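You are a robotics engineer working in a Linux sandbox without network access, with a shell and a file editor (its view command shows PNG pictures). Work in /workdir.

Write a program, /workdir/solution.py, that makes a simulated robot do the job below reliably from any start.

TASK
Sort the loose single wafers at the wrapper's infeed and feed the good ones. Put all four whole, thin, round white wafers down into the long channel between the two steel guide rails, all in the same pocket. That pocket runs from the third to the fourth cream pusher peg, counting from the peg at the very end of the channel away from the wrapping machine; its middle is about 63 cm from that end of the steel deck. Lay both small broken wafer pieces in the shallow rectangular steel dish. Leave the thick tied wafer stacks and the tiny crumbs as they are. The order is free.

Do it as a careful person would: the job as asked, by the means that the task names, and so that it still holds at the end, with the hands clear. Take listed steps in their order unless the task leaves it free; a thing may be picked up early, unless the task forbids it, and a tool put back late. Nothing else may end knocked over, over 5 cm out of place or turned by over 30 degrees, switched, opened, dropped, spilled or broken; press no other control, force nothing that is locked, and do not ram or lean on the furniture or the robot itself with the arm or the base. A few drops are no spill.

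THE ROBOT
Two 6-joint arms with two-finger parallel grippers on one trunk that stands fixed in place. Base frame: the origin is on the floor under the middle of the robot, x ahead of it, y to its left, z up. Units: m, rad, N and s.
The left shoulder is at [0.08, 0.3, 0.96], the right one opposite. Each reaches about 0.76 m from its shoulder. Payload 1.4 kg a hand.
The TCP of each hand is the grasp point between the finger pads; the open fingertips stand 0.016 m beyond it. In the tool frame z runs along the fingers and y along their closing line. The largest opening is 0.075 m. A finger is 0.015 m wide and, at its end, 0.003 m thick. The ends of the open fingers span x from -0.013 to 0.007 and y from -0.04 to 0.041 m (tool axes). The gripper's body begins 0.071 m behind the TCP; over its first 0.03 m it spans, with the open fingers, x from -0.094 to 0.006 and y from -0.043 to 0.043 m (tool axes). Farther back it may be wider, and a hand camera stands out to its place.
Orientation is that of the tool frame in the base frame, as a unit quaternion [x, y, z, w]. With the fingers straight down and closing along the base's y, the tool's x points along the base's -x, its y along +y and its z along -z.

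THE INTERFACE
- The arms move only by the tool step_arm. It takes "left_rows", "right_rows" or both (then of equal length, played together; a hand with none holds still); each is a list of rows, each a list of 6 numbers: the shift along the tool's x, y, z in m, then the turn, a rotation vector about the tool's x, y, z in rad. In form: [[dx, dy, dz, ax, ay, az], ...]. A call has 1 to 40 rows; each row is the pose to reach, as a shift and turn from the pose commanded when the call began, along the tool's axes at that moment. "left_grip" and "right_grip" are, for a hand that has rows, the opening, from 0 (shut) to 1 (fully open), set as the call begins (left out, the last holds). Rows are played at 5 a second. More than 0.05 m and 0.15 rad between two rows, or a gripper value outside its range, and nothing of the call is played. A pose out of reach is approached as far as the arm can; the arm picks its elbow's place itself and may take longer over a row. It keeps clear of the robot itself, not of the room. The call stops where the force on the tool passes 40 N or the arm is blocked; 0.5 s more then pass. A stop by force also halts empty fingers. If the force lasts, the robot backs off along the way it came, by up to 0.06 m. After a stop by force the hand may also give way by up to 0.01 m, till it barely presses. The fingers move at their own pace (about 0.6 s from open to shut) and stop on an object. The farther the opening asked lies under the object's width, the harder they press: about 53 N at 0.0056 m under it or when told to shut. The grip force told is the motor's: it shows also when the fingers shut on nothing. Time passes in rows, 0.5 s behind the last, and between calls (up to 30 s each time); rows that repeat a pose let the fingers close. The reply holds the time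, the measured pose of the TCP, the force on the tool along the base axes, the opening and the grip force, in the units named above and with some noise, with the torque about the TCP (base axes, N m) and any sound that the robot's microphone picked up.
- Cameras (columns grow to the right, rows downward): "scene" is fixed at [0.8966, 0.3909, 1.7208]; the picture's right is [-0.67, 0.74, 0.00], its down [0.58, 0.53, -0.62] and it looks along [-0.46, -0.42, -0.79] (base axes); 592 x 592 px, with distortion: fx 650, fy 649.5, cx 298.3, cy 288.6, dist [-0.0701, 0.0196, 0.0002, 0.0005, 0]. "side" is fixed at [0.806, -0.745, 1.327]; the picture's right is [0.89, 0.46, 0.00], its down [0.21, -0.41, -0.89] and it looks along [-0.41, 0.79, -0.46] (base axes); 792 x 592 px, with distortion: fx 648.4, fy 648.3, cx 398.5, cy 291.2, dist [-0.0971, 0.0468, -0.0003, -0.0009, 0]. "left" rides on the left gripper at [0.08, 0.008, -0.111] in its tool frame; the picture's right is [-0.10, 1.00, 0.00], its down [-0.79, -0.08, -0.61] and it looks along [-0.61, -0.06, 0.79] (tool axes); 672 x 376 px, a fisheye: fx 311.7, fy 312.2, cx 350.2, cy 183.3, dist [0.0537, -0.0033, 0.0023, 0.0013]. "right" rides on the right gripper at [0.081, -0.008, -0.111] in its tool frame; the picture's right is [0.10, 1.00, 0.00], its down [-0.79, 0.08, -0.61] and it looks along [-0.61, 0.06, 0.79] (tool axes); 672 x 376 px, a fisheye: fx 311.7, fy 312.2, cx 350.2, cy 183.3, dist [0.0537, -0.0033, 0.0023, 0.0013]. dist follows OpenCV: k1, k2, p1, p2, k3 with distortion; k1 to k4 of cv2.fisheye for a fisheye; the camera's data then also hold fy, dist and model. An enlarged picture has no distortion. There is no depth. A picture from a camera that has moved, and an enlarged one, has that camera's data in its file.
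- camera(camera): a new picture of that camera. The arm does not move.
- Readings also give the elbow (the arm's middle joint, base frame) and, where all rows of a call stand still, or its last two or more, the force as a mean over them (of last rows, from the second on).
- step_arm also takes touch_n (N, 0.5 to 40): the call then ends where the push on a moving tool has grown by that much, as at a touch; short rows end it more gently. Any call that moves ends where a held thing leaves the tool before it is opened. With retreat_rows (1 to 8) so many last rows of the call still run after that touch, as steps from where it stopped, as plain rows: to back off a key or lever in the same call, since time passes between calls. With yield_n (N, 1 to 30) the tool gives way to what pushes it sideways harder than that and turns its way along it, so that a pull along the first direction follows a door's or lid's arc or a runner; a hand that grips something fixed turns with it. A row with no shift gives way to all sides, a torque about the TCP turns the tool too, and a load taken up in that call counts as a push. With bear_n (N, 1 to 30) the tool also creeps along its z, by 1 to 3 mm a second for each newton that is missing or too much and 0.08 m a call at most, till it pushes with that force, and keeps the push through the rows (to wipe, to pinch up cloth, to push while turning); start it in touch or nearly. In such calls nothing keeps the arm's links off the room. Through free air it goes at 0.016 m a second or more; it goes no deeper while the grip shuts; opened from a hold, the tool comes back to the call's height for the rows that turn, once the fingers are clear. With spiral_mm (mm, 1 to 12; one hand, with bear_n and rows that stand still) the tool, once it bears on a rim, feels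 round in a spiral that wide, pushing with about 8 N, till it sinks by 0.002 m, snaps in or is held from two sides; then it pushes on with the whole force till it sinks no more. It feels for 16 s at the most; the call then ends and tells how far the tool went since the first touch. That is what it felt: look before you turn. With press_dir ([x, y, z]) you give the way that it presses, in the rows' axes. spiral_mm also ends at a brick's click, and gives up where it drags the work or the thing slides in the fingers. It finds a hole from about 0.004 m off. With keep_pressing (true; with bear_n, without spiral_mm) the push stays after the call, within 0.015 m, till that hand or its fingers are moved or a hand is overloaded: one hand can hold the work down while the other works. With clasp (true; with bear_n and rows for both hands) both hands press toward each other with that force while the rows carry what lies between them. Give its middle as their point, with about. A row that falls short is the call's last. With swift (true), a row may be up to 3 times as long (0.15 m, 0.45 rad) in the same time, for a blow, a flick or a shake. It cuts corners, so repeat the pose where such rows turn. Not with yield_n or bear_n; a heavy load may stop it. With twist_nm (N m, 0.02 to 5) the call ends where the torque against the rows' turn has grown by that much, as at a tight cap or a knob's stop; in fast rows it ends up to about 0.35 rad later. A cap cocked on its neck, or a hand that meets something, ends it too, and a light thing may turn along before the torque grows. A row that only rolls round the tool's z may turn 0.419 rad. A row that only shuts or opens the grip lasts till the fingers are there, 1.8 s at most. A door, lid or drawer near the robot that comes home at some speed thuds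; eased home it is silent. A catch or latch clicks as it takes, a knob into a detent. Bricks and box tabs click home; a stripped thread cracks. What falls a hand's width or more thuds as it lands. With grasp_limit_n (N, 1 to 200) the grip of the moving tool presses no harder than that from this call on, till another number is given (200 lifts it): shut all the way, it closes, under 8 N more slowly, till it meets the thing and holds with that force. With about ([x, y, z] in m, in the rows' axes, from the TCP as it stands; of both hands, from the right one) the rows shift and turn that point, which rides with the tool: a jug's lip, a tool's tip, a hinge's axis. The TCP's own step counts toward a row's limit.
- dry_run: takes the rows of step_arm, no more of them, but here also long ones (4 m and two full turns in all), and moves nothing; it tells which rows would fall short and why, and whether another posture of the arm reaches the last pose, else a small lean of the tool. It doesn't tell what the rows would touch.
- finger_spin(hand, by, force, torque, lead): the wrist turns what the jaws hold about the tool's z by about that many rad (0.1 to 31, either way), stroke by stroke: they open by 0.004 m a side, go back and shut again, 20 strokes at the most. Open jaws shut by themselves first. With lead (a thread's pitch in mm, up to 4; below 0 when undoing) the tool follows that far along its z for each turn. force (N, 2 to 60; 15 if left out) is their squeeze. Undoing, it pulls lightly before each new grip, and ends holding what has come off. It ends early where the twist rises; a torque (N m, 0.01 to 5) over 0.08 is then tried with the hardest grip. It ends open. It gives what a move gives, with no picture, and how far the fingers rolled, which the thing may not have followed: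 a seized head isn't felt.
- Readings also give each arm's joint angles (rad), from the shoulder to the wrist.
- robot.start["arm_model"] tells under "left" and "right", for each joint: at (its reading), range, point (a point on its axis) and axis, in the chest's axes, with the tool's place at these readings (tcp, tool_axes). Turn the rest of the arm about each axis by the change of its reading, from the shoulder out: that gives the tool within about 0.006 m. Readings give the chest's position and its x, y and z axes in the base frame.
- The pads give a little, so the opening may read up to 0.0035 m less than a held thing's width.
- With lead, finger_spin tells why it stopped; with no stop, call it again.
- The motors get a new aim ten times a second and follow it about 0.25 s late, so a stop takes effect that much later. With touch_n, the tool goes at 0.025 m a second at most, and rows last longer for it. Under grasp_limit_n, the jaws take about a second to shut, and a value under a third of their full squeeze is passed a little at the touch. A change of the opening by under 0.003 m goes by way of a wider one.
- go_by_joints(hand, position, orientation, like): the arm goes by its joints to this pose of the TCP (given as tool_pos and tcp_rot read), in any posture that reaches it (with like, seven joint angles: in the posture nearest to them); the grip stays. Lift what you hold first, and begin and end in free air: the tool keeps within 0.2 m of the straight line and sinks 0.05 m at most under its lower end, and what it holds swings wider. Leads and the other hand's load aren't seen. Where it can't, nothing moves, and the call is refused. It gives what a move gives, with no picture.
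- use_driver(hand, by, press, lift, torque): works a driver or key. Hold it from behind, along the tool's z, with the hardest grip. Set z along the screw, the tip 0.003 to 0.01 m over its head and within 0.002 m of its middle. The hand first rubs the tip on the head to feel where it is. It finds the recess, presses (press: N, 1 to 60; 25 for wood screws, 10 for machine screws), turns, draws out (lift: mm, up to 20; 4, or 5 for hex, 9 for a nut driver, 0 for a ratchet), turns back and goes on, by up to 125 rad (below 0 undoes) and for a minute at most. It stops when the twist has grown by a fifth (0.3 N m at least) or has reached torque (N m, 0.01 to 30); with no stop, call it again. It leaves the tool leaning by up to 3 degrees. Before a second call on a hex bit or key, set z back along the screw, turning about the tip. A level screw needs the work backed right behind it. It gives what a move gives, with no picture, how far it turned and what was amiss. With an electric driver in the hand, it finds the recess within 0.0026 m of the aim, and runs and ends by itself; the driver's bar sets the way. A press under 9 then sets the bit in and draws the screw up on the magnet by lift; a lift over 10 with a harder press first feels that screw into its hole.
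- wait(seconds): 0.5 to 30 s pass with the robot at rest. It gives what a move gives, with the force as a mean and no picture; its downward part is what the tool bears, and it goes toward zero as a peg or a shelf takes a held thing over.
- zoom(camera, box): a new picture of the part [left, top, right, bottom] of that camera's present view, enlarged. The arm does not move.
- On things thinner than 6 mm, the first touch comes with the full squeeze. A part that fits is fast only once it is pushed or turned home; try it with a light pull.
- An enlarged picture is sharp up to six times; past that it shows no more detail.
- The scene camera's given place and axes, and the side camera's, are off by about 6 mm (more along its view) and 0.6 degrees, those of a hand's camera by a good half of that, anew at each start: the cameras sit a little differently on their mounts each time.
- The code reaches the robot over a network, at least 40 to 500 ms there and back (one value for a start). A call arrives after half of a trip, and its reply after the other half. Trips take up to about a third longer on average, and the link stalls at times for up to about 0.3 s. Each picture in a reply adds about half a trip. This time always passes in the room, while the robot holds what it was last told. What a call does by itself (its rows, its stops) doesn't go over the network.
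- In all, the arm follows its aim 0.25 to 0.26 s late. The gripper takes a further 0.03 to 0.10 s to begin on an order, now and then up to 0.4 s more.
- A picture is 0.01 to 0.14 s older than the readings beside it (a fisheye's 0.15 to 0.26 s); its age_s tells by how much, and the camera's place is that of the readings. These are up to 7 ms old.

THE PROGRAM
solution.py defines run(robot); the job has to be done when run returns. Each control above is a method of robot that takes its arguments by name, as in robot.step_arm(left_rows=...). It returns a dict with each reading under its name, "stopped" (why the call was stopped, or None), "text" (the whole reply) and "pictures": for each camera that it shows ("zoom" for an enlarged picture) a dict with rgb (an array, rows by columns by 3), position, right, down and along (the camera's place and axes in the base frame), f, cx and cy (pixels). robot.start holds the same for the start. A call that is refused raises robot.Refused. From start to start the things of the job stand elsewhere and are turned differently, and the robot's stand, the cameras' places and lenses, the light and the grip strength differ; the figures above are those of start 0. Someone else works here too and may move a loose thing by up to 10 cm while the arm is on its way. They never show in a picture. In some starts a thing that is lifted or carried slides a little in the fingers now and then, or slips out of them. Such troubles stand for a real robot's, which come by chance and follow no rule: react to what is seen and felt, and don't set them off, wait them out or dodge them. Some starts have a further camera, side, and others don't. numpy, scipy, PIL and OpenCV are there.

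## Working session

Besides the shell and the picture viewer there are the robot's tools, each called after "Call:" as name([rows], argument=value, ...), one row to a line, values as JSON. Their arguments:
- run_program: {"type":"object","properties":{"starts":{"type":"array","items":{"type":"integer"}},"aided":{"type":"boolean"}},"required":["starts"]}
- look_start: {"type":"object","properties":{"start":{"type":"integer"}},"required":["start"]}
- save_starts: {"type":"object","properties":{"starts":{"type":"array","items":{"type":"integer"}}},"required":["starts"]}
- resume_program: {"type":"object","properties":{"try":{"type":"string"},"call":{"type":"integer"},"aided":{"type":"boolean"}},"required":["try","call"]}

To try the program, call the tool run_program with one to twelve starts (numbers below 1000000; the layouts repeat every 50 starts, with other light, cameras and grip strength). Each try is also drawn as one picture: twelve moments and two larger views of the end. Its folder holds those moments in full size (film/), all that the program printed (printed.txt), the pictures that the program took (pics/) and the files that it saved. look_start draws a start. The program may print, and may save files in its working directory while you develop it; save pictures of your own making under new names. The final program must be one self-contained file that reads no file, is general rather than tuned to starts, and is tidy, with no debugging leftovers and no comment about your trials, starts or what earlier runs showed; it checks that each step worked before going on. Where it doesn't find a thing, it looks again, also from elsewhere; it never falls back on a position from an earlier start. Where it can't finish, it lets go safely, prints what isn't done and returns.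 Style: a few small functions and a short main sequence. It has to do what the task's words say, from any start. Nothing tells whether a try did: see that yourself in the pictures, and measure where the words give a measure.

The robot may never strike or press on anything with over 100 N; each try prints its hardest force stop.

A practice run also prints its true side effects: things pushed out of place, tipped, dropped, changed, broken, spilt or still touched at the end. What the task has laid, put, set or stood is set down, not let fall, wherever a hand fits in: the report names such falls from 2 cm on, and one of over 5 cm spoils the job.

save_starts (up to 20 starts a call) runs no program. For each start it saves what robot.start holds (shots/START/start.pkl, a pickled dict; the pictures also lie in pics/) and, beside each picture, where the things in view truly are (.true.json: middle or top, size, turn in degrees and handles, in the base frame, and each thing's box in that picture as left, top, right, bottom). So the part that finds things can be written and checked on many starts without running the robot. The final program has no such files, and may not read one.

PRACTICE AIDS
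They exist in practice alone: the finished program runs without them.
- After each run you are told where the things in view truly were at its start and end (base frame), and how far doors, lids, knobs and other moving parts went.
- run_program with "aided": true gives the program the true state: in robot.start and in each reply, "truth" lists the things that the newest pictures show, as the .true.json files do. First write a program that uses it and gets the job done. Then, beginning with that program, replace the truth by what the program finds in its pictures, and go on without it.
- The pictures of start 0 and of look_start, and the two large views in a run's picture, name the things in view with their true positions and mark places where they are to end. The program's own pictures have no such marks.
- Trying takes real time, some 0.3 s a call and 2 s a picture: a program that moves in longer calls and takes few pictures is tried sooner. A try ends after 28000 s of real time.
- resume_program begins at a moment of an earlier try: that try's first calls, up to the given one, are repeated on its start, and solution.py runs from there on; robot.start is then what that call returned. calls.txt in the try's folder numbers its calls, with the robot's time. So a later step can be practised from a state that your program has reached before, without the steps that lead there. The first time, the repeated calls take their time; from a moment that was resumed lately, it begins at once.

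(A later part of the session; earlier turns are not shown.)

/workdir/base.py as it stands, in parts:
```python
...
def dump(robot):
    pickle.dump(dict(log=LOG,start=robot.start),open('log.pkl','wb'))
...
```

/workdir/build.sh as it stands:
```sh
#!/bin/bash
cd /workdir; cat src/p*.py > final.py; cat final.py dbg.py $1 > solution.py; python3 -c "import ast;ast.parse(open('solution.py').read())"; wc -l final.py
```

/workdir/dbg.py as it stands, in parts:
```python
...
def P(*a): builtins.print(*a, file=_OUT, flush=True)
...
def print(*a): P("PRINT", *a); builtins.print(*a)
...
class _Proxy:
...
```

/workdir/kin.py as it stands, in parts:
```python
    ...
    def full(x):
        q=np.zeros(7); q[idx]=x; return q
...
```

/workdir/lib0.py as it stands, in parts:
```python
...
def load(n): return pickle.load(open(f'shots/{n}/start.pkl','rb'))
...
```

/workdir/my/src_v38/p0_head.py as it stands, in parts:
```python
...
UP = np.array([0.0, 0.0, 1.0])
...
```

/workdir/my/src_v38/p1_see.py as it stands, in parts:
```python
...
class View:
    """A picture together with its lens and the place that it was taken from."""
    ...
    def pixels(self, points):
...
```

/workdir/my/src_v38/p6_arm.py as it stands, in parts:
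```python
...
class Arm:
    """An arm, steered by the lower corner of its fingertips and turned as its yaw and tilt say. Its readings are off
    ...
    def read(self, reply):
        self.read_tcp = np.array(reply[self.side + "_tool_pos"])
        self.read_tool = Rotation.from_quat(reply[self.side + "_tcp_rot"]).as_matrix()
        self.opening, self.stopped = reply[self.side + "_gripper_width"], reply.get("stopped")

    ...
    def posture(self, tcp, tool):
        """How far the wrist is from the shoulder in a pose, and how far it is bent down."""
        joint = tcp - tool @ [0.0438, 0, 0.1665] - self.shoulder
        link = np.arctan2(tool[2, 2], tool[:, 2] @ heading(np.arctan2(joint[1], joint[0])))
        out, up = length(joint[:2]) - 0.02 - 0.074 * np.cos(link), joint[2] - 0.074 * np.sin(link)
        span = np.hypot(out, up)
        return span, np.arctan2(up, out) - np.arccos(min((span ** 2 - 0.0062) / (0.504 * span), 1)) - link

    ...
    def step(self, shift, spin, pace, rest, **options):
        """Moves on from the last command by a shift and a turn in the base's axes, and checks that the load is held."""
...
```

```bash
cd /workdir; sed -n '/^16[3-9] /,/^176 /p' runs/038_start76/out.txt | cut -c1-215 | head -24; echo; grep -B3 'no longer there' runs/038_start62/out.txt | cut -c1-230; echo; sed -n '/^32[6-9] /,/^338 /p' runs/038_start100/out.txt | cut -c1-200 | head -14
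```

```text
163 r move<lay_wafer by[-16 0 -12] [746.2 -120.6 918.4] y3 t66 r-0.1 w72.3 F[0 0 -1] s[-8.2 -0.4 0.6] t42  
164 r move<lay_wafer by[-7 1 2] [745.1 -120.4 919.3] y3 t66 r0.4 w72.3 F[6 2 -1] s[-8.1 -0.6 0.7] t43  
165 r move<lay_wafer by[-6 0 1] [741.4 -120.4 922.5] y3 t65 r0.4 w72.3 F[8 2 0] s[-6.4 -1.6 0.5] t49  
166 r move<lay_wafer by[-2 0 -2] [740.1 -120.3 923.3] y3 t65 r0.3 w72.3 F[8 2 0] s[-7.1 -0.7 0.7] t52  
167 r feel<lay_wafer by[0 0 0] [739.5 -120.4 914.3] y3 t65 r0.5 w72.3 F[10 4 3] s[-6.5 -1.6 0.7] t53  
NOTE down s[-17.0 -49.0 35.0] t53 tip [739.5 -120.4 914.3] w72.3
168 r grip<withdraw by[0 0 0] [739.5 -120.6 914.3] y3 t65 r0.5 w75.1 F[8 2 2] s[7.5 0.6 -32.3] t0  
169 r move<withdraw by[0 0 40] [739.4 -121.1 915.9] y3 t64 r-0.0 w75.1 F[4 1 -8] s[7.6 1.1 -33.9] t0  
170 r move<withdraw by[0 0 39] [739.5 -121.3 918.0] y3 t64 r-0.2 w75.1 F[12 3 -14] s[7.5 1.3 -36.0] t0  
171 r move<withdraw by[-1 0 36] [742.5 -120.7 917.5] y2 t65 r0.2 w75.1 F[-4 -2 -2] s[4.5 0.7 -35.5] t0 STOP stopped in row 6 (right hand): the force on the tool passed its limit at 40 N (the readings are from after 
172 r move<withdraw by[-3 0 37] [739.4 -121.6 917.4] y2 t64 r-0.6 w75.1 F[16 6 -6] s[7.6 1.6 -35.4] t0  
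173 r move<lay_wafer by[-156 1 38] [750.9 -117.7 953.5] y2 t72 r1.8 w75.1 F[3 0 3]  STOP stopped in row 2 (right hand): the force on the tool passed its limit at 48 N (the readings are from after the stop); the comm
174 r move<lay_wafer by[-166 -2 3] [579.1 -122.3 935.7] y4 t60 r-1.0 w75.1 F[8 2 -1]   
175 r move<lay_wafer by[3 2 19] [579.6 -120.1 951.0] y3 t63 r-0.7 w75.1 F[4 2 1]   
NOTE away s[-3.0 -47.0 2.0] t0 tip [579.6 -120.1 951.0] w75.1
FLAT 1.00
177 r move<hover by[-48 66 -11] [523.6 -53.1 939.9] y13 t29 r-0.0 w75.1 F[-1 -2 0]   
178 r move<hover by[-1 2 -11] [520.5 -51.1 926.7] y14 t26 r0.1 w75.1 F[-5 -3 -1] s[34.5 11.1 -44.7] t0  
180 LOOK r hover<pick_wafer err[0.2 1.3 6.0] [-0.1 -3.3 -5. ] mount[0.6 -0.3 -0.9] seen [555.3 -221.6] [555.9 -42.3] (3.7s)
181 r move<pick by[11 5 -30] [531.9 -47.1 884.8] y14 t30 r0.4 w75.1 F[7 2 1] s[23.1 7.1 -2.8] t0  
182 r move<pick by[2 0 11] [534.5 -48.3 893.4] y14 t31 r-0.2 w75.1 F[4 0 -2] s[20.5 8.3 -11.4] t0  
183 r feel<pick by[0 0 0] [536.8 -46.4 880.1] y14 t32 r0.1 w75.1 F[5 4 3] s[18.2 6.4 1.9] t0  
184 r feel<pick by[0 0 0] [536.9 -46.5 879.7] y14 t33 r0.1 w75.1 F[4 2 5] s[18.1 6.5 2.3] t0  
187 r glide<pick by[0 0 5] [537.1 -47.1 880.3] y14 t32 r-0.2 w75.1 F[-6 -4 -1] s[17.9 7.1 1.7] t0  

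147 r move<pick by[0 0 6] [533.2 -117.8 895.8] y11 t32 r0.0 w74.8 F[8 4 0] s[51.8 1.8 -13.8] t0  
148 r feel<pick by[0 0 0] [535.0 -117.3 880.1] y10 t33 r0.3 w74.8 F[1 0 2] s[50.0 1.3 1.9] t0  
149 r feel<pick by[0 0 0] [535.7 -117.4 877.4] y10 t33 r0.4 w74.7 F[2 1 5] s[49.3 1.4 4.6] t0  
PRINT A wafer was missed: it is no longer there.
--
219 r move<pick by[0 0 6] [561.2 -122.1 890.5] y10 t37 r-0.2 w75.0 F[2 0 -1] s[21.8 6.1 -8.5] t0  
220 r move<pick by[1 0 5] [561.6 -122.1 897.3] y10 t38 r0.0 w75.0 F[1 2 -2] s[21.4 6.1 -15.3] t0  
221 r feel<pick by[0 0 0] [564.6 -120.8 885.7] y10 t39 r0.3 w75.0 F[5 3 3] s[18.4 4.8 -3.7] t0  
PRINT A wafer was missed: it is no longer there.
--
289 r move<pick by[3 0 9] [558.9 -122.8 887.9] y9 t37 r0.1 w75.0 F[3 2 -1] s[24.1 6.8 -5.9] t0  
290 r move<pick by[1 1 8] [560.4 -122.8 895.5] y10 t38 r-0.1 w75.0 F[3 1 -1] s[22.6 6.8 -13.5] t0  
291 r feel<pick by[0 0 0] [564.2 -121.5 884.4] y10 t39 r0.1 w75.0 F[1 1 2] s[18.8 5.5 -2.4] t0  
PRINT A wafer was missed: it is no longer there.

326 r glide<pick by[-4 -1 -1] [561.7 -25.3 885.1] y14 t30 r-0.1 w75.0 F[5 4 6] s[-2.7 -0.7 -0.1] t4  
327 r glide<pick by[-4 -1 -1] [561.9 -25.2 885.2] y14 t31 r-0.0 w75.0 F[4 3 8] s[-2.9 -0.8 -0.2] t4  
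328 r glide<pick by[-3 -1 -1] [561.5 -25.2 885.3] y14 t31 r0.0 w75.0 F[-1 -1 3] s[-2.5 -0.8 -2.3] t1  
329 r glide<pick by[0 0 -1] [561.3 -25.4 885.5] y14 t30 r0.1 w75.0 F[-6 -3 3] s[-2.3 -0.6 -2.5] t1  
330 r glide<pick by[0 0 -2] [561.2 -25.4 885.3] y15 t30 r0.1 w75.0 F[-6 -3 2] s[-2.2 -0.6 -2.3] t2  
331 r glide<pick by[0 0 -1] [561.3 -25.4 885.3] y15 t30 r0.1 w75.0 F[-1 -1 5] s[-2.3 -0.6 -2.3] t2  
332 r glide<pick by[0 0 -1] [561.3 -25.3 885.1] y14 t30 r-0.0 w75.0 F[-6 -4 3] s[-2.3 -0.7 -1.1] t2  
333 r glide<pick by[-4 -1 -1] [561.2 -24.8 883.6] y15 t30 r0.1 w75.0 F[0 0 0] s[-2.2 -0.2 -1.6] t0 STOP stopped in row 2 (right hand): the force on the tool passed its limit at 40 N (the readings are 
334 r glide<pick by[-4 -2 0] [560.8 -25.3 882.9] y15 t30 r0.2 w75.0 F[5 3 1] s[-1.8 0.3 -0.9] t0  
335 r glide<pick by[-4 -1 1] [560.1 -25.1 883.0] y15 t30 r0.1 w75.0 F[5 2 0] s[-1.1 0.1 -1.0] t0  
336 r glide<pick by[-3 -2 1] [555.9 -26.8 883.1] y14 t30 r0.1 w75.0 F[6 4 1] s[3.1 1.8 -1.1] t0  
337 r feel<glide by[0 0 0] [555.9 -26.9 882.3] y14 t30 r0.1 w75.0 F[8 5 4] s[3.1 1.9 -0.3] t0  
340 r glide<pick by[0 0 5] [551.0 -29.2 882.7] y14 t29 r-0.3 w75.0 F[-6 -4 -2] s[8.0 3.2 -0.7] t0  
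341 r glide<pick by[0 0 1] [550.4 -29.7 882.7] y14 t29 r-0.2 w75.0 F[6 2 3] s[8.6 2.7 -0.7] t0  
```

```bash
cd /workdir; sed -n '/^18[3-9] /,/^244 /p' runs/038_start100/out.txt | cut -c1-150 | awk 'NR<12 || NR%3==0' | sed 's/glide<pick/g/'
```

```text
184 r g by[0 0 5] [532.1 -25.9 886.0] y15 t30 r-0.1 w75.1 F[-6 -2 -1] s[22.9 4.9 -4.0] t0  
185 r g by[4 1 -1] [536.7 -24.0 885.3] y15 t30 r0.2 w75.1 F[-7 -4 -1] s[18.3 4.0 -3.3] t0  
186 r g by[4 1 -1] [539.8 -22.5 884.6] y15 t30 r0.1 w75.1 F[-6 -4 -1] s[17.2 4.5 -2.6] t0  
187 r g by[4 0 0] [542.8 -22.2 884.5] y15 t30 r0.0 w75.1 F[-5 -3 -1] s[14.2 5.2 -2.5] t0  
188 r g by[4 0 0] [546.8 -22.2 884.0] y15 t30 r0.0 w75.1 F[-6 -4 -2] s[11.2 5.2 -2.0] t0  
189 r g by[4 0 1] [549.7 -21.9 884.9] y14 t30 r-0.0 w75.1 F[-7 -3 -1] s[8.3 4.9 -2.9] t0  
190 r g by[4 0 0] [555.0 -21.7 884.3] y15 t30 r-0.0 w75.1 F[-6 -5 -1] s[3.0 4.7 -2.3] t0  
191 r g by[-1 0 0] [555.0 -21.8 884.2] y15 t30 r-0.0 w75.1 F[1 1 1] s[3.0 4.8 -2.2] t0  
192 r g by[-1 0 0] [554.5 -21.9 883.0] y15 t30 r-0.0 w75.1 F[6 2 2] s[3.5 3.9 -1.0] t0  
193 r feel<glide by[0 0 0] [554.6 -21.8 882.6] y15 t30 r0.1 w75.0 F[5 4 5] s[3.4 3.8 -0.6] t0  
196 r g by[0 0 5] [553.3 -22.2 882.5] y15 t30 r-0.0 w75.1 F[-10 -7 -2] s[4.7 4.2 -0.5] t0  
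197 r g by[0 0 2] [552.6 -21.5 884.6] y15 t30 r-0.0 w75.1 F[-2 -1 0] s[5.4 3.5 -2.6] t0  
200 r feel<glide by[0 0 0] [559.9 -18.9 882.4] y15 t30 r0.1 w75.1 F[7 5 6] s[-1.9 1.9 -0.4] t0  
205 r g by[0 0 1] [559.3 -19.8 882.7] y15 t30 r0.0 w75.1 F[-4 -2 0] s[-1.3 2.8 -0.7] t0  
208 r g by[-1 -1 1] [559.0 -18.8 883.2] y15 t30 r0.0 w75.1 F[7 4 3] s[-1.0 1.8 -1.2] t0  
211 r g by[3 2 -1] [555.5 -20.9 882.9] y15 t29 r-0.1 w75.1 F[3 2 2] s[2.5 2.9 -0.9] t0  
214 r g by[0 0 -6] [559.9 -18.4 886.7] y15 t30 r0.2 w75.1 F[-5 -3 0] s[-1.9 0.4 -4.7] t0  
217 r g by[0 0 -2] [562.3 -18.6 886.0] y14 t30 r-0.2 w75.1 F[-13 -8 0] s[-2.3 0.6 -4.0] t0  
220 r g by[0 0 -2] [562.8 -18.3 885.7] y15 t30 r-0.2 w75.1 F[-3 0 5] s[-1.8 0.3 -2.7] t2  
223 r g by[0 0 -1] [564.3 -18.2 885.5] y15 t30 r0.1 w75.1 F[4 2 8] s[-2.3 0.2 -0.5] t4  
226 r g by[0 0 -1] [564.6 -17.7 885.2] y15 t30 r0.0 w75.1 F[-7 -4 4] s[-1.6 -0.3 -1.2] t4  
231 r g by[0 0 5] [564.6 -17.2 885.7] y15 t30 r-0.0 w75.1 F[-1 0 4] s[-1.6 -0.8 -2.7] t2  
234 r g by[-3 -2 1] [563.8 -18.5 886.1] y15 t31 r0.3 w75.1 F[7 4 5] s[-0.8 0.5 -3.1] t2  
239 r g by[0 0 5] [554.8 -23.0 885.7] y15 t28 r-0.2 w75.1 F[-5 -3 1] s[-0.8 0.0 -2.7] t0  
242 r feel<glide by[0 0 0] [554.9 -22.6 886.2] y15 t30 r0.2 w75.1 F[5 4 4] s[-0.9 -0.4 -3.2] t2  
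WIDTH 74.0
244 r grip<withdraw by[0 0 0] [553.8 -22.0 886.2] y15 t30 r0.5 w74.7 F[-3 -3 2] s[1.2 -6.0 -4.2] t0  
```

```bash
cd /workdir; grep -E 'lay_wafer|NOTE (over|down|lift)|feel_rail|CHANNEL' runs/038_start62/out.txt | cut -c1-175 | sed 's/ r move<lay_wafer/m/; s/ r move<feel_rail/m/' | awk 'NR<=48'; python3 -c "
import pickle
for s in (76,62): print(list(pickle.load(open(f'runs/038_start{s}/log.pkl','rb'))['start']['pictures']))"
```

```text
NOTE lift b[-4.7 2.9 0.3] t1 tip [561.7 147.1 900.7] w32.3
NOTE overdish b[-4.8 0.7 1.1] t1 tip [556.8 332.3 947.9] w32.3
NOTE lift b[-13.4 0.6 2.9] t1 tip [565.4 63.4 895.1] w31.6
NOTE overdish b[-12.7 0.2 4.1] t1 tip [558.7 262.8 946.9] w31.6
123m by[265 -24 -78] [685.2 -121.0 985.5] y20 t61 r-0.6 w75.0 F[-1 0 3]   
124 r grip<feel_rail by[0 0 0] [684.8 -120.3 980.6] y21 t61 r-0.5 w0.6 F[1 0 2]   
125m by[-2 1 -24] [682.5 -119.3 961.5] y21 t59 r-0.2 w0.6 F[-1 0 1]   
126m by[0 0 -5] [681.6 -119.4 952.7] y21 t58 r0.1 w0.6 F[-1 -1 1]   
127 r feel<feel_rail by[0 0 0] [681.6 -119.4 928.3] y21 t58 r0.1 w0.6 F[1 0 3]   
128 r feel<feel_rail by[0 0 0] [683.7 -119.3 912.4] y21 t59 r-0.0 w0.6 F[-6 -2 2]   
129 r feel<feel_rail by[0 0 0] [685.0 -118.4 912.2] y21 t60 r-0.0 w0.6 F[0 0 4]   
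130m by[-2 -1 30] [676.9 -121.4 933.1] y21 t55 r0.3 w0.6 F[2 1 1]   
131m by[5 2 22] [680.3 -119.2 940.1] y21 t56 r0.1 w0.6 F[0 1 -2]   
132m by[2 0 16] [684.4 -118.2 959.1] y21 t58 r0.1 w0.6 F[1 0 -2]   
133m by[-89 -1 -13] [591.6 -123.4 940.1] y21 t54 r-0.4 w0.6 F[-4 -2 -3]   
134m by[10 4 -34] [609.4 -116.0 933.9] y21 t58 r-0.1 w0.6 F[0 1 2]   
135m by[-7 -3 -27] [600.9 -118.2 905.0] y21 t55 r0.1 w0.6 F[-2 -1 2] s[-45.9 6.2 -23.0] t0  
136 r feel<feel_rail by[0 0 0] [625.7 -116.8 901.1] y20 t55 r0.2 w0.6 F[-7 -1 0]   
137 r feel<feel_rail by[0 0 0] [633.9 -116.5 901.8] y21 t53 r0.6 w0.5 F[-11 -3 2]   
138m by[-40 -3 44] [602.6 -121.6 935.2] y21 t56 r-0.1 w0.6 F[4 2 0]   
139m by[-8 2 11] [595.2 -119.3 944.3] y21 t55 r-0.1 w0.6 F[3 0 -1]   
140 r grip<feel_rail by[0 0 0] [593.9 -120.2 943.3] y21 t55 r-0.2 w74.8 F[1 0 -2]   
CHANNEL pk[2.5 -1.3] e[-6.5 8.6]>[-5.8 22.3] p-5.1
NOTE lift s[-0.3 -0.7 -0.0] t1 tip [551.3 -205.3 893.0] w72.7
194m by[31 89 -1] [585.1 -120.3 918.1] y18 t36 r-0.2 w72.7 F[-1 -1 1] s[-0.1 4.3 -36.1] t0 s[-1.1 3.3 -8.1] t11  
195m by[-2 1 -13] [582.9 -119.2 906.8] y18 t35 r-0.1 w72.7 F[-3 -2 -1] s[2.1 3.2 -24.8] t0 s[-0.9 3.2 -8.8] t9  
196m by[-9 -3 44] [577.7 -120.1 932.2] y18 t64 r0.5 w72.7 F[-3 -1 -3] s[5.3 4.1 -50.2] t0 s[-7.7 1.1 2.8] t36  
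197m by[4 1 22] [586.1 -117.3 960.5] y18 t68 r-0.1 w72.7 F[2 0 -2] s[-8.1 0.3 3.5] t39  
198m by[168 -2 -7] [757.9 -116.4 967.2] y18 t74 r-0.0 w72.7 F[10 3 2] s[-8.9 1.4 29.8] t49  
199m by[-2 -3 -12] [753.3 -118.2 954.7] y18 t73 r-0.0 w72.7 F[2 1 0] s[-16.3 -0.8 3.3] t45  
NOTE over s[-13.0 -46.0 78.0] t45 tip [753.3 -118.2 954.7] w72.7
200m by[2 -1 -14] [756.4 -119.1 954.1] y18 t74 r0.2 w72.7 F[-3 -1 1] s[-16.4 -0.9 2.9] t45  
201m by[-1 0 -13] [755.0 -119.5 941.9] y18 t73 r-0.0 w72.7 F[-2 0 2] s[-16.0 -0.5 3.1] t44  
202m by[-15 1 -12] [751.5 -119.6 936.4] y18 t71 r-0.4 w72.7 F[1 0 0] s[-13.5 -3.4 3.6] t44  
203m by[-12 0 -7] [746.3 -122.0 936.1] y17 t69 r-0.6 w72.7 F[8 1 1] s[-12.3 -4.0 2.9] t52  
204m by[-7 3 -7] [741.7 -124.2 933.8] y17 t68 r-0.5 w72.6 F[1 -1 0] s[-10.7 -3.8 3.2] t60  
205m by[-3 5 -5] [740.7 -123.7 934.2] y17 t68 r-0.2 w72.6 F[18 4 1] s[-10.7 -4.3 1.8] t62  
206 r feel<lay_wafer by[0 0 0] [738.7 -123.8 923.2] y17 t69 r-0.3 w72.6 F[-3 -3 2] s[-9.7 -4.2 4.8] t64  
NOTE down s[-21.0 -55.0 48.0] t64 tip [738.7 -123.8 923.2] w72.6
211m by[-149 0 4] [579.7 -120.2 946.1] y19 t66 r-0.2 w75.0 F[-4 -2 -4]   
NOTE lift s[-2.8 0.5 1.9] t1 tip [557.8 -23.5 893.1] w72.5
265m by[23 -89 1] [585.9 -120.1 909.2] y18 t40 r0.3 w72.5 F[6 3 1] s[-2.9 5.1 -7.2] t2 s[-2.9 4.1 -27.2] t0  
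266m by[-10 -1 42] [582.5 -118.3 956.7] y18 t67 r0.2 w72.5 F[4 1 0] s[-9.5 0.3 2.3] t28  
267m by[172 -1 -3] [755.9 -117.5 967.5] y18 t75 r0.1 w72.5 F[9 3 1] s[-10.9 0.5 19.5] t38  
268m by[0 -2 -12] [753.1 -118.8 954.6] y18 t73 r-0.1 w72.5 F[-3 -1 -1] s[-17.1 -1.2 1.4] t34  
NOTE over s[-14.0 -47.0 76.0] t34 s[-3.0 -50.0 2.0] t0 tip [753.1 -118.8 954.6] w72.5
269m by[2 0 -14] [755.5 -119.6 945.3] y18 t73 r-0.1 w72.5 F[-5 -1 0] s[-17.5 -1.4 1.7] t34  
270m by[0 0 -5] [757.6 -119.3 942.7] y18 t73 r-0.1 w72.5 F[-5 -1 1] s[-17.6 -1.7 1.3] t33  
['scene', 'right', 'left', 'side']
['scene', 'right', 'left', 'side']
```

```bash
cd /workdir; cat > tO.py <<'E'
import re,glob,sys,numpy as np
# true wafer minus believed tip (less the pocket's error) along the carry, by tilt
for d in sorted(sum([glob.glob(f'runs/{n}_*') for n in sys.argv[1:]],[])):
    L=open(d+'/out.txt').read().split('\n'); ch=[l for l in L if l.startswith('CHANNEL')]
    if not ch: continue
    pk=float(re.search(r'pk\[(\S+)',ch[0]).group(1)); o=[]; lift=None
    def near(l):
        c=[np.array([float(x) for x in m.split()]) for m in re.findall(r' s\[([^\]]+)\]',l)]
        return min(c,key=np.linalg.norm) if c else np.full(3,np.nan)
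    for i,l in enumerate(L):
        if l.startswith('NOTE lift'): lift=near(l)
        if l.startswith('NOTE held'): h=near(L[i-1]); th=re.search(r' t(\d+) r',L[i-1]).group(1)
        if l.startswith('NOTE over ') : v=near(L[i-1]); o.append((h[0]+pk,v[0]+pk,v[2],float(re.search(r' t(\d+) r',L[i-1]).group(1)),float(th)))
    o=np.array(o); print(d[5:],ch[0][8:],'held x',o[:,0].round(),'t%.0f'%o[:,4].mean(),'over x',o[:,1].round(),'z%.0f t%.0f'%(o[:,2].mean(),o[:,3].mean()))
E
python3 tO.py 036 038
```

```text
036_start12 pk[2.9 0.5] e[-6.8 9.9]>[-5.8 22.9] p-5.2 held x [-5. -4. -6. -4.] t68 over x [-13.   1. -13. -12.] z17 t73
036_start24 pk[0.5 2.8] e[2.2 -7.9]>[7.2 -21.6] p4.5 held x [-0.  3.  1.  2.] t54 over x [-4. -1. -3. -2.] z-0 t56
036_start76 pk[1.3 0.0] e[-2.9 6.5]>[-3.2 13.0] p-3.2 held x [-4.  0. -2. -3.] t64 over x [-6. -4. -6. -6.] z3 t71
036_start9 pk[0.7 -2.6] e[0.4 -0.6]>[2.5 -10.1] p3.1 held x [1. 4. 6. 1.] t60 over x [1. 3. 5. 0.] z0 t67
038_start100 pk[-0.2 -1.1] e[-0.9 2.2]>[-1.5 -1.8] p0.1 held x [-2. -2. -2. -2.] t60 over x [-3. -2. -3. -3.] z-1 t66
038_start19 pk[1.6 0.4] e[-2.4 5.1]>[-5.3 13.2] p-3.6 held x [-2. -0. -1. -1.] t54 over x [-3. -2. -3. -3.] z0 t57
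038_start20 pk[1.0 -3.0] e[-1.0 0.7]>[0.5 -1.5] p1.3 held x [-0.  2.  2. -0.] t54 over x [-1.  1.  2. -0.] z1 t55
038_start21 pk[1.5 -3.2] e[-2.7 1.7]>[0.5 -0.9] p0.8 held x [-1. -0. -1. -2.] t55 over x [-2. -1. -2. -2.] z-0 t60
038_start22 pk[0.0 7.2] e[1.0 2.0]>[1.2 -4.4] p1.3 held x [3. 1. 0. 1.] t54 over x [ 1. -2. -2. -2.] z0 t55
038_start23 pk[0.9 -4.3] e[-1.0 -0.2]>[1.5 -3.2] p1.4 held x [-0. -2. -2. -1.] t63 over x [-0. -2. -2. -1.] z1 t69
038_start25 pk[0.0 0.7] e[-0.5 4.5]>[-3.1 4.4] p-1.1 held x [-1. -1.  2.  0.] t54 over x [-1. -2. -0. -1.] z0 t55
038_start27 pk[0.7 -0.9] e[1.2 0.6]>[1.7 -4.0] p0.9 held x [ 2.  2.  2. -0.] t54 over x [-0.  0. -1. -2.] z1 t55
038_start54 pk[1.2 -0.6] e[-1.2 3.3]>[-1.5 3.7] p-1.0 held x [-2. -1. -1. -3.] t62 over x [-3. -2. -2. -5.] z1 t68
038_start56 pk[1.0 -0.1] e[-1.6 3.6]>[-1.0 0.6] p-0.2 held x [-1.  3.  2. -2.] t61 over x [-2.  2. -0. -3.] z2 t67
038_start62 pk[2.5 -1.3] e[-6.5 8.6]>[-5.8 22.3] p-5.1 held x [-6. -7. -5. -7.] t68 over x [-14. -15. -13. -16.] z3 t73
038_start76 pk[3.3 -2.0] e[-1.6 6.1]>[-1.2 13.3] p-3.2 held x [-4. -3. -2. -4.] t64 over x [-7. -7. -6. -7.] z2 t71
```

```bash
cd /workdir; cat > e21.py <<'E'

def run(robot):
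    _S["robot"] = p = _Proxy(robot); _S["shots"] = ()
    arm = Arm(p, "right"); arm.error = np.array([-0.0012, 0, 0.0133, 0, np.radians(-3.2), np.radians(-5)])
    def shot():
        for cam, half in (("side", 110), ("scene", 80)):
            v = View(robot.camera(camera=cam)["pictures"][cam]); u = v.pixels(arm.tip - [0.07, 0, 0])
            p.zoom(camera=cam, box=[float(np.clip(x, 0, 591)) for x in (u[0] - half, u[1] - half, u[0] + half, u[1] + half)])
    P(robot.start["right_joint angles"], [j["range"] for j in robot.start.get("arm_model", {}).get("right", {}).get("joints", [])])
    shot()
    for i in range(3):
        arm.step(0.015 * UP, 0 * UP, 0.01, 2); P(_S["last"]["right_joint angles"], _S["last"]["right_moment"], arm.posture(arm.read_tcp, arm.read_tool))
    shot()
    pickle.dump(dict(log=_LOG, start=robot.start), open("log.pkl", "wb"))
E
./build.sh e21.py
```

```text
914 final.py
```

Call:
resume_program(try="038_start76", call=168, aided=true)

```text
start 76: the program ran to its end; ended at 304 s after 11 calls; force stops 0; side effects: single sago wafer was let fall 2 cm into its place; picture: runs/039_start76/film.png
truly, at the start (base frame, m): broken wafer middle [0.542, 0.031, 0.882], turned -72.0 degrees; wafer dish top [0.555, 0.28, 0.883], turned 90.0 degrees; broken wafer middle [0.552, 0.098, 0.882], turned 96.0 degrees; single sago wafer middle [0.555, -0.04, 0.882], turned 90.0 degrees; tail feed pocket top [0.75, -0.073, 0.88], turned 90.0 degrees; single sago wafer middle [0.555, -0.13, 0.882], turned 90.0 degrees; single sago wafer middle [0.555, -0.22, 0.882], turned 90.0 degrees; single sago wafer middle [0.555, -0.31, 0.882], turned 90.0 degrees; steel wafer dish middle [0.555, 0.28, 0.892], turned 90.0 degrees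; medium tied wafer stack middle [0.55, 0.6, 0.917], turned 90.0 degrees; fanned tied wafer stack middle [0.75, 0.304, 0.916], turned 90.0 degrees; chain pusher middle [0.75, 0.25, 0.882], slid to -0.0 (shut -0.104, open 0.004); chain carrier middle [0.746, 0.25, 0.794], slid to 0.0 (shut -0.89, open 1.223); chain carrier middle [0.746, -0.277, 0.794], slid to 0.0 (shut -0.363, open 1.749); chain pusher middle [0.75, -0.395, 0.882], slid to -0.0 (shut -0.104, open 0.004); chain pusher middle [0.75, -0.18, 0.882], slid to -0.0 (shut -0.104, open 0.004)
truly, at the end (base frame, m): broken wafer middle [0.565, 0.233, 0.886], turned -92.0 degrees; wafer dish top [0.557, 0.286, 0.883], turned 90.0 degrees; broken wafer middle [0.521, 0.304, 0.886], turned 46.0 degrees; single sago wafer middle [0.555, -0.04, 0.882], turned 90.0 degrees; tail feed pocket top [0.75, -0.073, 0.88], turned 90.0 degrees; single sago wafer middle [0.747, -0.121, 0.882], turned 81.0 degrees; single sago wafer middle [0.555, -0.22, 0.882], turned 90.0 degrees; single sago wafer middle [0.555, -0.31, 0.882], turned 90.0 degrees; chain pusher middle [0.75, -0.18, 0.882], slid to -0.0 (shut -0.104, open 0.004); chain carrier middle [0.746, -0.18, 0.794], slid to 0.0 (shut -0.46, open 1.653); chain pusher middle [0.75, 0.035, 0.882], slid to -0.0 (shut -0.104, open 0.004); chain carrier middle [0.746, -0.277, 0.794], slid to 0.0 (shut -0.363, open 1.749); chain carrier middle [0.746, 0.035, 0.794], slid to 0.0 (shut -0.675, open 1.438); long tied wafer stack middle [0.95, -0.12, 0.917], turned 102.0 degrees; steel wafer dish middle [0.557, 0.286, 0.892], turned 90.0 degrees; long tied wafer stack middle [0.94, -0.29, 0.917], turned 84.0 degrees
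truly, parts that move: chain pusher slides from -104 (shut) to 4 (open) mm: -0 at the start, -0 to -0 on the way, -0 at the end; chain carrier slides from -890 (shut) to 1223 (open) mm: 0 at the start, 0 to 0 on the way, 0 at the end; chain carrier slides from -363 (shut) to 1749 (open) mm: 0 at the start, 0 to 0 on the way, 0 at the end; chain carrier slides from -793 (shut) to 1320 (open) mm: 0 at the start, 0 to 0 on the way, 0 at the end; chain carrier slides from -675 (shut) to 1438 (open) mm: 0 at the start, 0 to 0 on the way, 0 at the end; chain carrier slides from -578 (shut) to 1534 (open) mm: 0 at the start, 0 to 0 on the way, 0 at the end; chain carrier slides from -460 (shut) to 1653 (open) mm: 0 at the start, 0 to 0 on the way, 0 at the end; sliding guide rail slides from 0 (shut) to 30 (open) mm: 0 at the start, 0 to 0 on the way, 0 at the end
```

```bash
cd /workdir; ls; cat runs/039_start76/out.txt | tail -40; ls runs/039_start76/pics | tail -20
```

```text
base.py
build.sh
cam.py
dbg.py
dr.py
ds.py
e1.py
e10.py
e11.py
e12.py
e13.py
e14.py
e2.py
e20.py
e21.py
e3.py
e4.py
e5.py
e6.py
e7.py
e8.py
e9.py
final.py
fitcam.py
gt.pkl
k2.py
kin.py
lastpics.py
lib0.py
lm.py
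lv.py
mdl.py
mont.py
my
outl.pkl
pics
pl.py
pv.py
pz.py
reach.py
runs
shots
sm.py
solution.py
src
start0
t1.py
t2.py
t3.py
t4.py
t5.py
tA.py
tB.py
tE.py
tF.py
tF2.py
tF3.py
tF4.py
tO.py
tP.py
tS.py
tV.py
tW.py
tf.py
tfe.py
tfo.py
tk.py
tl.py
tp.py
tpg.py
tpl.py
tpp.py
tq.py
tr.py
trel.py
trx.py
ts.py
tw.py
tw2.py
tw3.py
tz.py
tz2.py
[0.302, 1.1, 0.0, 0.768, 0.209, 1.808, 0.215] []
3 r  by[0 0 15] [739.6 -121.9 914.5] y2 t64 r-0.6 w75.0 F[-1 -2 -2] s[7.4 0.9 -32.5] t0  
[0.302, 1.108, 0.0, 0.724, 0.267, 1.806, 0.215] [-0.11, -0.02, -0.2] (np.float64(0.5007653927269441), np.float64(0.5039721379833056))
4 r  by[0 0 15] [739.7 -121.8 915.4] y2 t63 r-0.7 w75.0 F[4 1 -4] s[7.3 0.8 -33.4] t0  
[0.302, 1.138, 0.0, 0.649, 0.333, 1.806, 0.216] [-0.27, 0.05, -0.35] (np.float64(0.5056006988813307), np.float64(0.577137235197909))
5 r  by[0 0 15] [740.1 -121.6 916.5] y2 t62 r-0.9 w75.0 F[12 3 -6] s[6.9 0.6 -34.5] t0  
[0.302, 1.182, 0.0, 0.548, 0.41, 1.806, 0.218] [-0.36, 0.11, -0.45] (np.float64(0.5099005805591619), np.float64(0.648980718724407))
205_side.json
205_side.png
206_zoom.json
206_zoom.png
207_scene.json
207_scene.png
208_zoom.json
208_zoom.png
212_side.json
212_side.png
213_zoom.json
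213_zoom.png
214_scene.json
214_scene.png
215_zoom.json
215_zoom.png
```

```bash
cd /workdir; cat build.sh; wc -l src/*; cat src/p0_head.py src/p1*.py src/p2*.py
```

```text
#!/bin/bash
cd /workdir; cat src/p*.py > final.py; cat final.py dbg.py $1 > solution.py; python3 -c "import ast;ast.parse(open('solution.py').read())"; wc -l final.py
   40 src/p0_head.py
  141 src/p1_see.py
   35 src/p2_pegs.py
   18 src/p3_mount.py
   76 src/p4_things.py
   33 src/p5_fit.py
  157 src/p6_arm.py
  414 src/p7_job.py
  914 total
"""Sorts the loose wafers at the wrapper's infeed: whole ones into the pocket, broken ones into the dish."""
import itertools

import cv2
import numpy as np
from scipy import ndimage
from scipy.optimize import least_squares
from scipy.spatial.transform import Rotation

# Sizes of the machine and of the goods (m).
DECK = 0.88
RAIL_TOP = 0.925
RAIL_OUTER, RAIL_INNER = 0.111, 0.042   # the near rail's edges, from the middle of the channel
DECK_FRONT = 0.275                      # the deck's front edge, from the middle of the channel
PEG_TOP, PEG_PITCH = 0.914, 0.215
POCKET_FROM_END = 0.63
RADIUS, THICKNESS = 0.037, 0.004
DISH_HALF, DISH_RIM, DISH_FLOOR = np.array([0.073, 0.108]), 0.905, 0.883
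WAFERS, PIECES, RETRIES = 4, 2, 8

# The hand: its largest opening, the lower corner of its fingertips in the tool's axes, and its forces (N).
OPEN, TIP, TIP_ROUNDING = 0.075, np.array([0.007, 0.0, 0.016]), 0.001
OPEN_FORCE, WAFER_FORCE, PIECE_FORCE, TOUCH_FORCE = 40, 22, 12, 2
# How far an arm's error (m, rad) may lie from zero at first, and later from what it was at the last look.
FIRST_DOUBT = np.array([0.008] * 3 + [0.06] * 3)
LATER_DOUBT = np.array([0.003, 0.003, 0.004] + [0.012] * 3)

UP = np.array([0.0, 0.0, 1.0])
RIM = RADIUS * np.array([[np.cos(angle), np.sin(angle), 0] for angle in np.radians(np.arange(0, 360, 0.5))])
SPOKES = RIM[::15] / RADIUS


def turn(vector):
    return Rotation.from_rotvec(vector).as_matrix()


def length(vector):
    return np.linalg.norm(vector, axis=-1)


# ---------------------------------------------------------------- seeing

class View:
    """A picture together with its lens and the place that it was taken from."""

    def __init__(self, picture):
        self.picture = picture
        self.rgb = np.asarray(picture["rgb"], np.float32)
        self.grey = self.rgb.mean(2)
        self.origin = np.array(picture["position"], float)
        self.axes = np.array([picture["right"], picture["down"], picture["along"]], float).T

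    def pixels(self, points):
        lens = self.picture
        x, y, z = np.moveaxis((points - self.origin) @ self.axes, -1, 0)
        off, z = np.hypot(x, y) + 1e-9, np.maximum(z, 1e-3)
        if lens.get("model") == "fisheye":
            angle = np.arctan2(off, z)
            scale = angle * np.polyval([*lens["dist"][::-1], 1], angle ** 2) / off
        else:
            k1, k2 = lens.get("dist", (0, 0))[:2]
            scale = np.polyval([k2, k1, 1], np.minimum(off / z, 1.2) ** 2) / z
        return np.stack([lens["f"] * scale * x + lens["cx"], lens.get("fy", lens["f"]) * scale * y + lens["cy"]], -1)

    def sees(self, points):
        uv = self.pixels(points)
        return np.all((uv > 2) & (uv < np.array(self.grey.shape[::-1]) - 3), -1)

    def sample(self, points, image=None):
        """The picture's values at a two-dimensional array of points of the room."""
        u, v = np.moveaxis(self.pixels(points).astype(np.float32), -1, 0)
        return cv2.remap(self.grey if image is None else image, u, v, cv2.INTER_CUBIC, borderMode=cv2.BORDER_REPLICATE)


class HandView(View):
    """A hand camera's picture, whose place can be corrected for the arm's error."""

    def __init__(self, picture, tcp, tool):
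        super().__init__(picture)
        self.tcp, self.tool, self.given = tcp, tool, (self.origin, self.axes)

    def correct(self, error, mount):
        lean = turn(self.tool @ error[3:])
        self.origin = self.tcp + error[:3] + lean @ (self.given[0] + self.tool @ mount - self.tcp)
        self.axes = lean @ self.given[1]
        return self

    def rays(self, points):
        return (points - self.origin) @ self.axes

    def land(self, rays, z):
        """Where rays, in the camera's axes, meet the height z."""
        rays = rays @ self.axes.T
        return self.origin + rays * ((z - self.origin[2]) / rays[..., 2:])


def grid(low, high, z, step):
    """Points of a level plane, x along the rows and y along the columns."""
    x, y = np.meshgrid(np.arange(low[0], high[0], step), np.arange(low[1], high[1], step), indexing="ij")
    return np.stack([x, y, np.full_like(x, z)], -1)


def peaks(score, size, least, most):
    """Indices of the highest local maxima, best first."""
    found = np.argwhere((score == ndimage.maximum_filter(score, size)) & (score > least))
    return sorted(map(tuple, found), key=lambda at: -score[at])[:most]


def apex(score, at):
    """Where a peak lies between the cells of its grid."""
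    around = np.pad(score, 1, "edge")[at[0]:at[0] + 3, at[1]:at[1] + 3]
    return np.array([(c - a) / (2 * (2 * b - a - c) + 1e-6) for a, b, c in (around[:, 1], around[1])])


def trace_rim(view, middle, slack):
    """Sharp bright-to-dark edges about a wafer's radius from a point, with their noise in metres."""
    radii = np.arange(RADIUS - slack, RADIUS + slack, 0.00025)
    rim = middle + RADIUS * SPOKES
    ahead, aside = (view.pixels(rim + 0.001 * way) - view.pixels(rim) for way in (SPOKES, np.cross(UP, SPOKES)))
    pixel = 0.001 * length(aside) / np.abs(ahead[:, 0] * aside[:, 1] - ahead[:, 1] * aside[:, 0])
    points = middle + radii[None, :, None] * SPOKES[:, None]
    step = (1.2 * pixel[:, None] * SPOKES)[:, None]
    inner, outer = view.sample(points - step), view.sample(points + step)
    face = np.median(view.sample(middle + RADIUS * np.array([0.3, 0.6])[None, :, None] * SPOKES[:, None]))
    drop = np.where(inner > 0.7 * face, inner - outer, 0) / face
    rim = points[np.arange(len(points)), drop.argmax(1)]
    good = (drop.max(1) > 0.1) & view.sees(rim)
    return rim[good], np.hypot(0.4 * pixel[good], 0.0005)


def fit_ellipse(rim, noise, middle):
    """Middle of a slightly warped circle through the rim's points, and which points lie on it."""
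    angle = np.arctan2(*(rim - middle)[:, 1::-1].T)
    terms = np.stack([np.cos(angle), np.sin(angle), np.ones_like(angle), np.cos(2 * angle), np.sin(2 * angle)], 1)
    misfit, weight = length(rim - middle) - RADIUS, np.ones(len(rim))
    for _ in range(12):
        shape = np.linalg.solve(terms.T * weight @ terms + np.diag([0.01, 0.01, 0.1, 0.1, 0.1]), terms.T * weight @ misfit)
        error = (misfit - terms @ shape) / noise
        weight = 1 / (1 + (error / 1.5) ** 2)
    return middle + [*shape[:2], 0], np.abs(error) < 2.5


def crispness(view, outline, middle):
    """How sharp a white patch's edge is and how uneven its face; glare and mirror images are soft or blotchy."""
    uv, apart = view.pixels(outline), len(outline) // 50 + 1
    normal = (np.roll(uv, apart, 0) - np.roll(uv, -apart, 0))[:, ::-1] * [1, -1]
    normal *= np.sign(np.sum(normal * (uv - uv.mean(0)))) / (length(normal)[:, None] + 1e-9)
    across = (uv[:, None] + np.array([-4, -1.5, 1.5, 4])[:, None] * normal[:, None]).astype(np.float32)
    deep, inner, outer, beyond = cv2.remap(view.grey, across, None, cv2.INTER_LINEAR).T
    spots = np.array([0.2, 0.4, 0.6])[:, None, None] * (outline - middle)
    face, spots = view.sample(middle + spots).ravel(), spots.reshape(-1, 3)
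    face = face - spots @ np.linalg.lstsq(spots, face - face.mean(), rcond=1e-3)[0]   # less a shadow's even slope
    white = max(np.median(face), 140)
    sharp = np.percentile(inner - outer - np.maximum(outer - beyond, 0) - np.maximum(deep - inner, 0), 30) / white
    return sharp, np.percentile(np.abs(face - white), 90) / white


def find_wafers(view, low, high, z):
    """Whole wafers whose top lies near the height z, each as its middle, its rim's points and their noise."""
    points = grid(np.subtract(low, 0.05), np.add(high, 0.05), z, 0.002)
    slope = np.gradient(ndimage.gaussian_filter(view.sample(points), 1.2))
    slope = slope * view.sees(points) / (np.hypot(*slope) + 4)
    offset = np.mgrid[-25:26, -25:26] * 0.002
    radius = np.hypot(*offset) + 1e-9
    ring = np.exp(-0.5 * ((radius - RADIUS) / 0.0035) ** 2)
    score = -sum(cv2.filter2D(s, -1, o / radius * ring / ring.sum()) for s, o in zip(slope, offset))
    found = []
    for at in peaks(score, 15, 0.15, 10):
        middle = points[at]
        for slack in (0.012, 0.008):
            rim, noise = trace_rim(view, middle, slack)
            middle, good = fit_ellipse(rim, noise, middle)
        rim, noise, enough = rim[good], noise[good], max(27, 0.66 * view.sees(middle + RADIUS * SPOKES).sum())
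        if len(rim) < enough or np.percentile(noise, 90) > 0.0019 or np.any((middle[:2] < low) | (middle[:2] > high)):
            continue
        sharp, rough = crispness(view, rim, middle)
        if sharp > 0.2 and rough < 0.09 and all(length(middle - other[0]) > 0.04 for other in found):
            found.append((middle, rim, noise))
    return found


def find_pegs(view, low, high):
    """Tops of the first four pusher pegs: cream spots in a row, a pitch apart, from the channel's end on."""
    points = grid(low, high, PEG_TOP, 0.002)
    red, green, blue = np.moveaxis(view.sample(points, view.rgb), -1, 0)
    spot = ndimage.gaussian_filter(1.5 * (red + green) - 2 * blue, 1.3) * view.sees(points)
    beside = ndimage.maximum_filter(spot, (3, 17))
    spot = spot - np.maximum(np.roll(beside, 15, 1), np.roll(beside, -15, 1))
    spots = [(points[at] + [*(0.002 * apex(spot, at)), 0], spot[at]) for at in peaks(spot, 9, 15, 40)]
    rows = []
    for (second, clear), (fourth, also) in itertools.permutations(spots, 2):
        pitch = (fourth - second) / 2
        if abs(pitch[1] - PEG_PITCH) < 0.015 and abs(pitch[0]) < 0.025:
            # The first peg is still rising out of the slot, so it shows a little nearer.
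            firsts = [each for each in spots if length(each[0] - second + pitch + [0.01, -0.01, 0]) < 0.016]
            thirds = [each for each in spots if length(each[0] - second - pitch) < 0.005]
            if firsts and thirds:
                strength = np.prod([firsts[0][1], clear, thirds[0][1], also])
                rows.append((strength, np.array([firsts[0][0], second, thirds[0][0], fourth])))
    for _, pegs in sorted(rows, key=lambda row: -row[0]):
        if abs(length(pegs[2:].mean(0) - channel_end(view, pegs)) - POCKET_FROM_END) < 0.09:
            return pegs
    return None


def channel_end(view, pegs):
    """Where the lengthwise edges of the rails cease, along the row of pegs and away from the machine."""
    along = (pegs[1] - pegs[3]) / length(pegs[1] - pegs[3])
    line = pegs[3] + np.arange(0, 1.1, 0.005)[:, None] * along
    points = line[:, None] + np.arange(-0.07, 0.07, 0.002)[:, None] * np.cross(along, UP)
    light = ndimage.gaussian_filter(np.log(view.sample(points).clip(0) + 10), (3, 0.7))
    edges = np.abs(np.diff(light, axis=1)).mean(1)
    plain = (edges < 0.3 * np.median(edges[:90])) & view.sees(line)
    return line[plain.argmax()]
```

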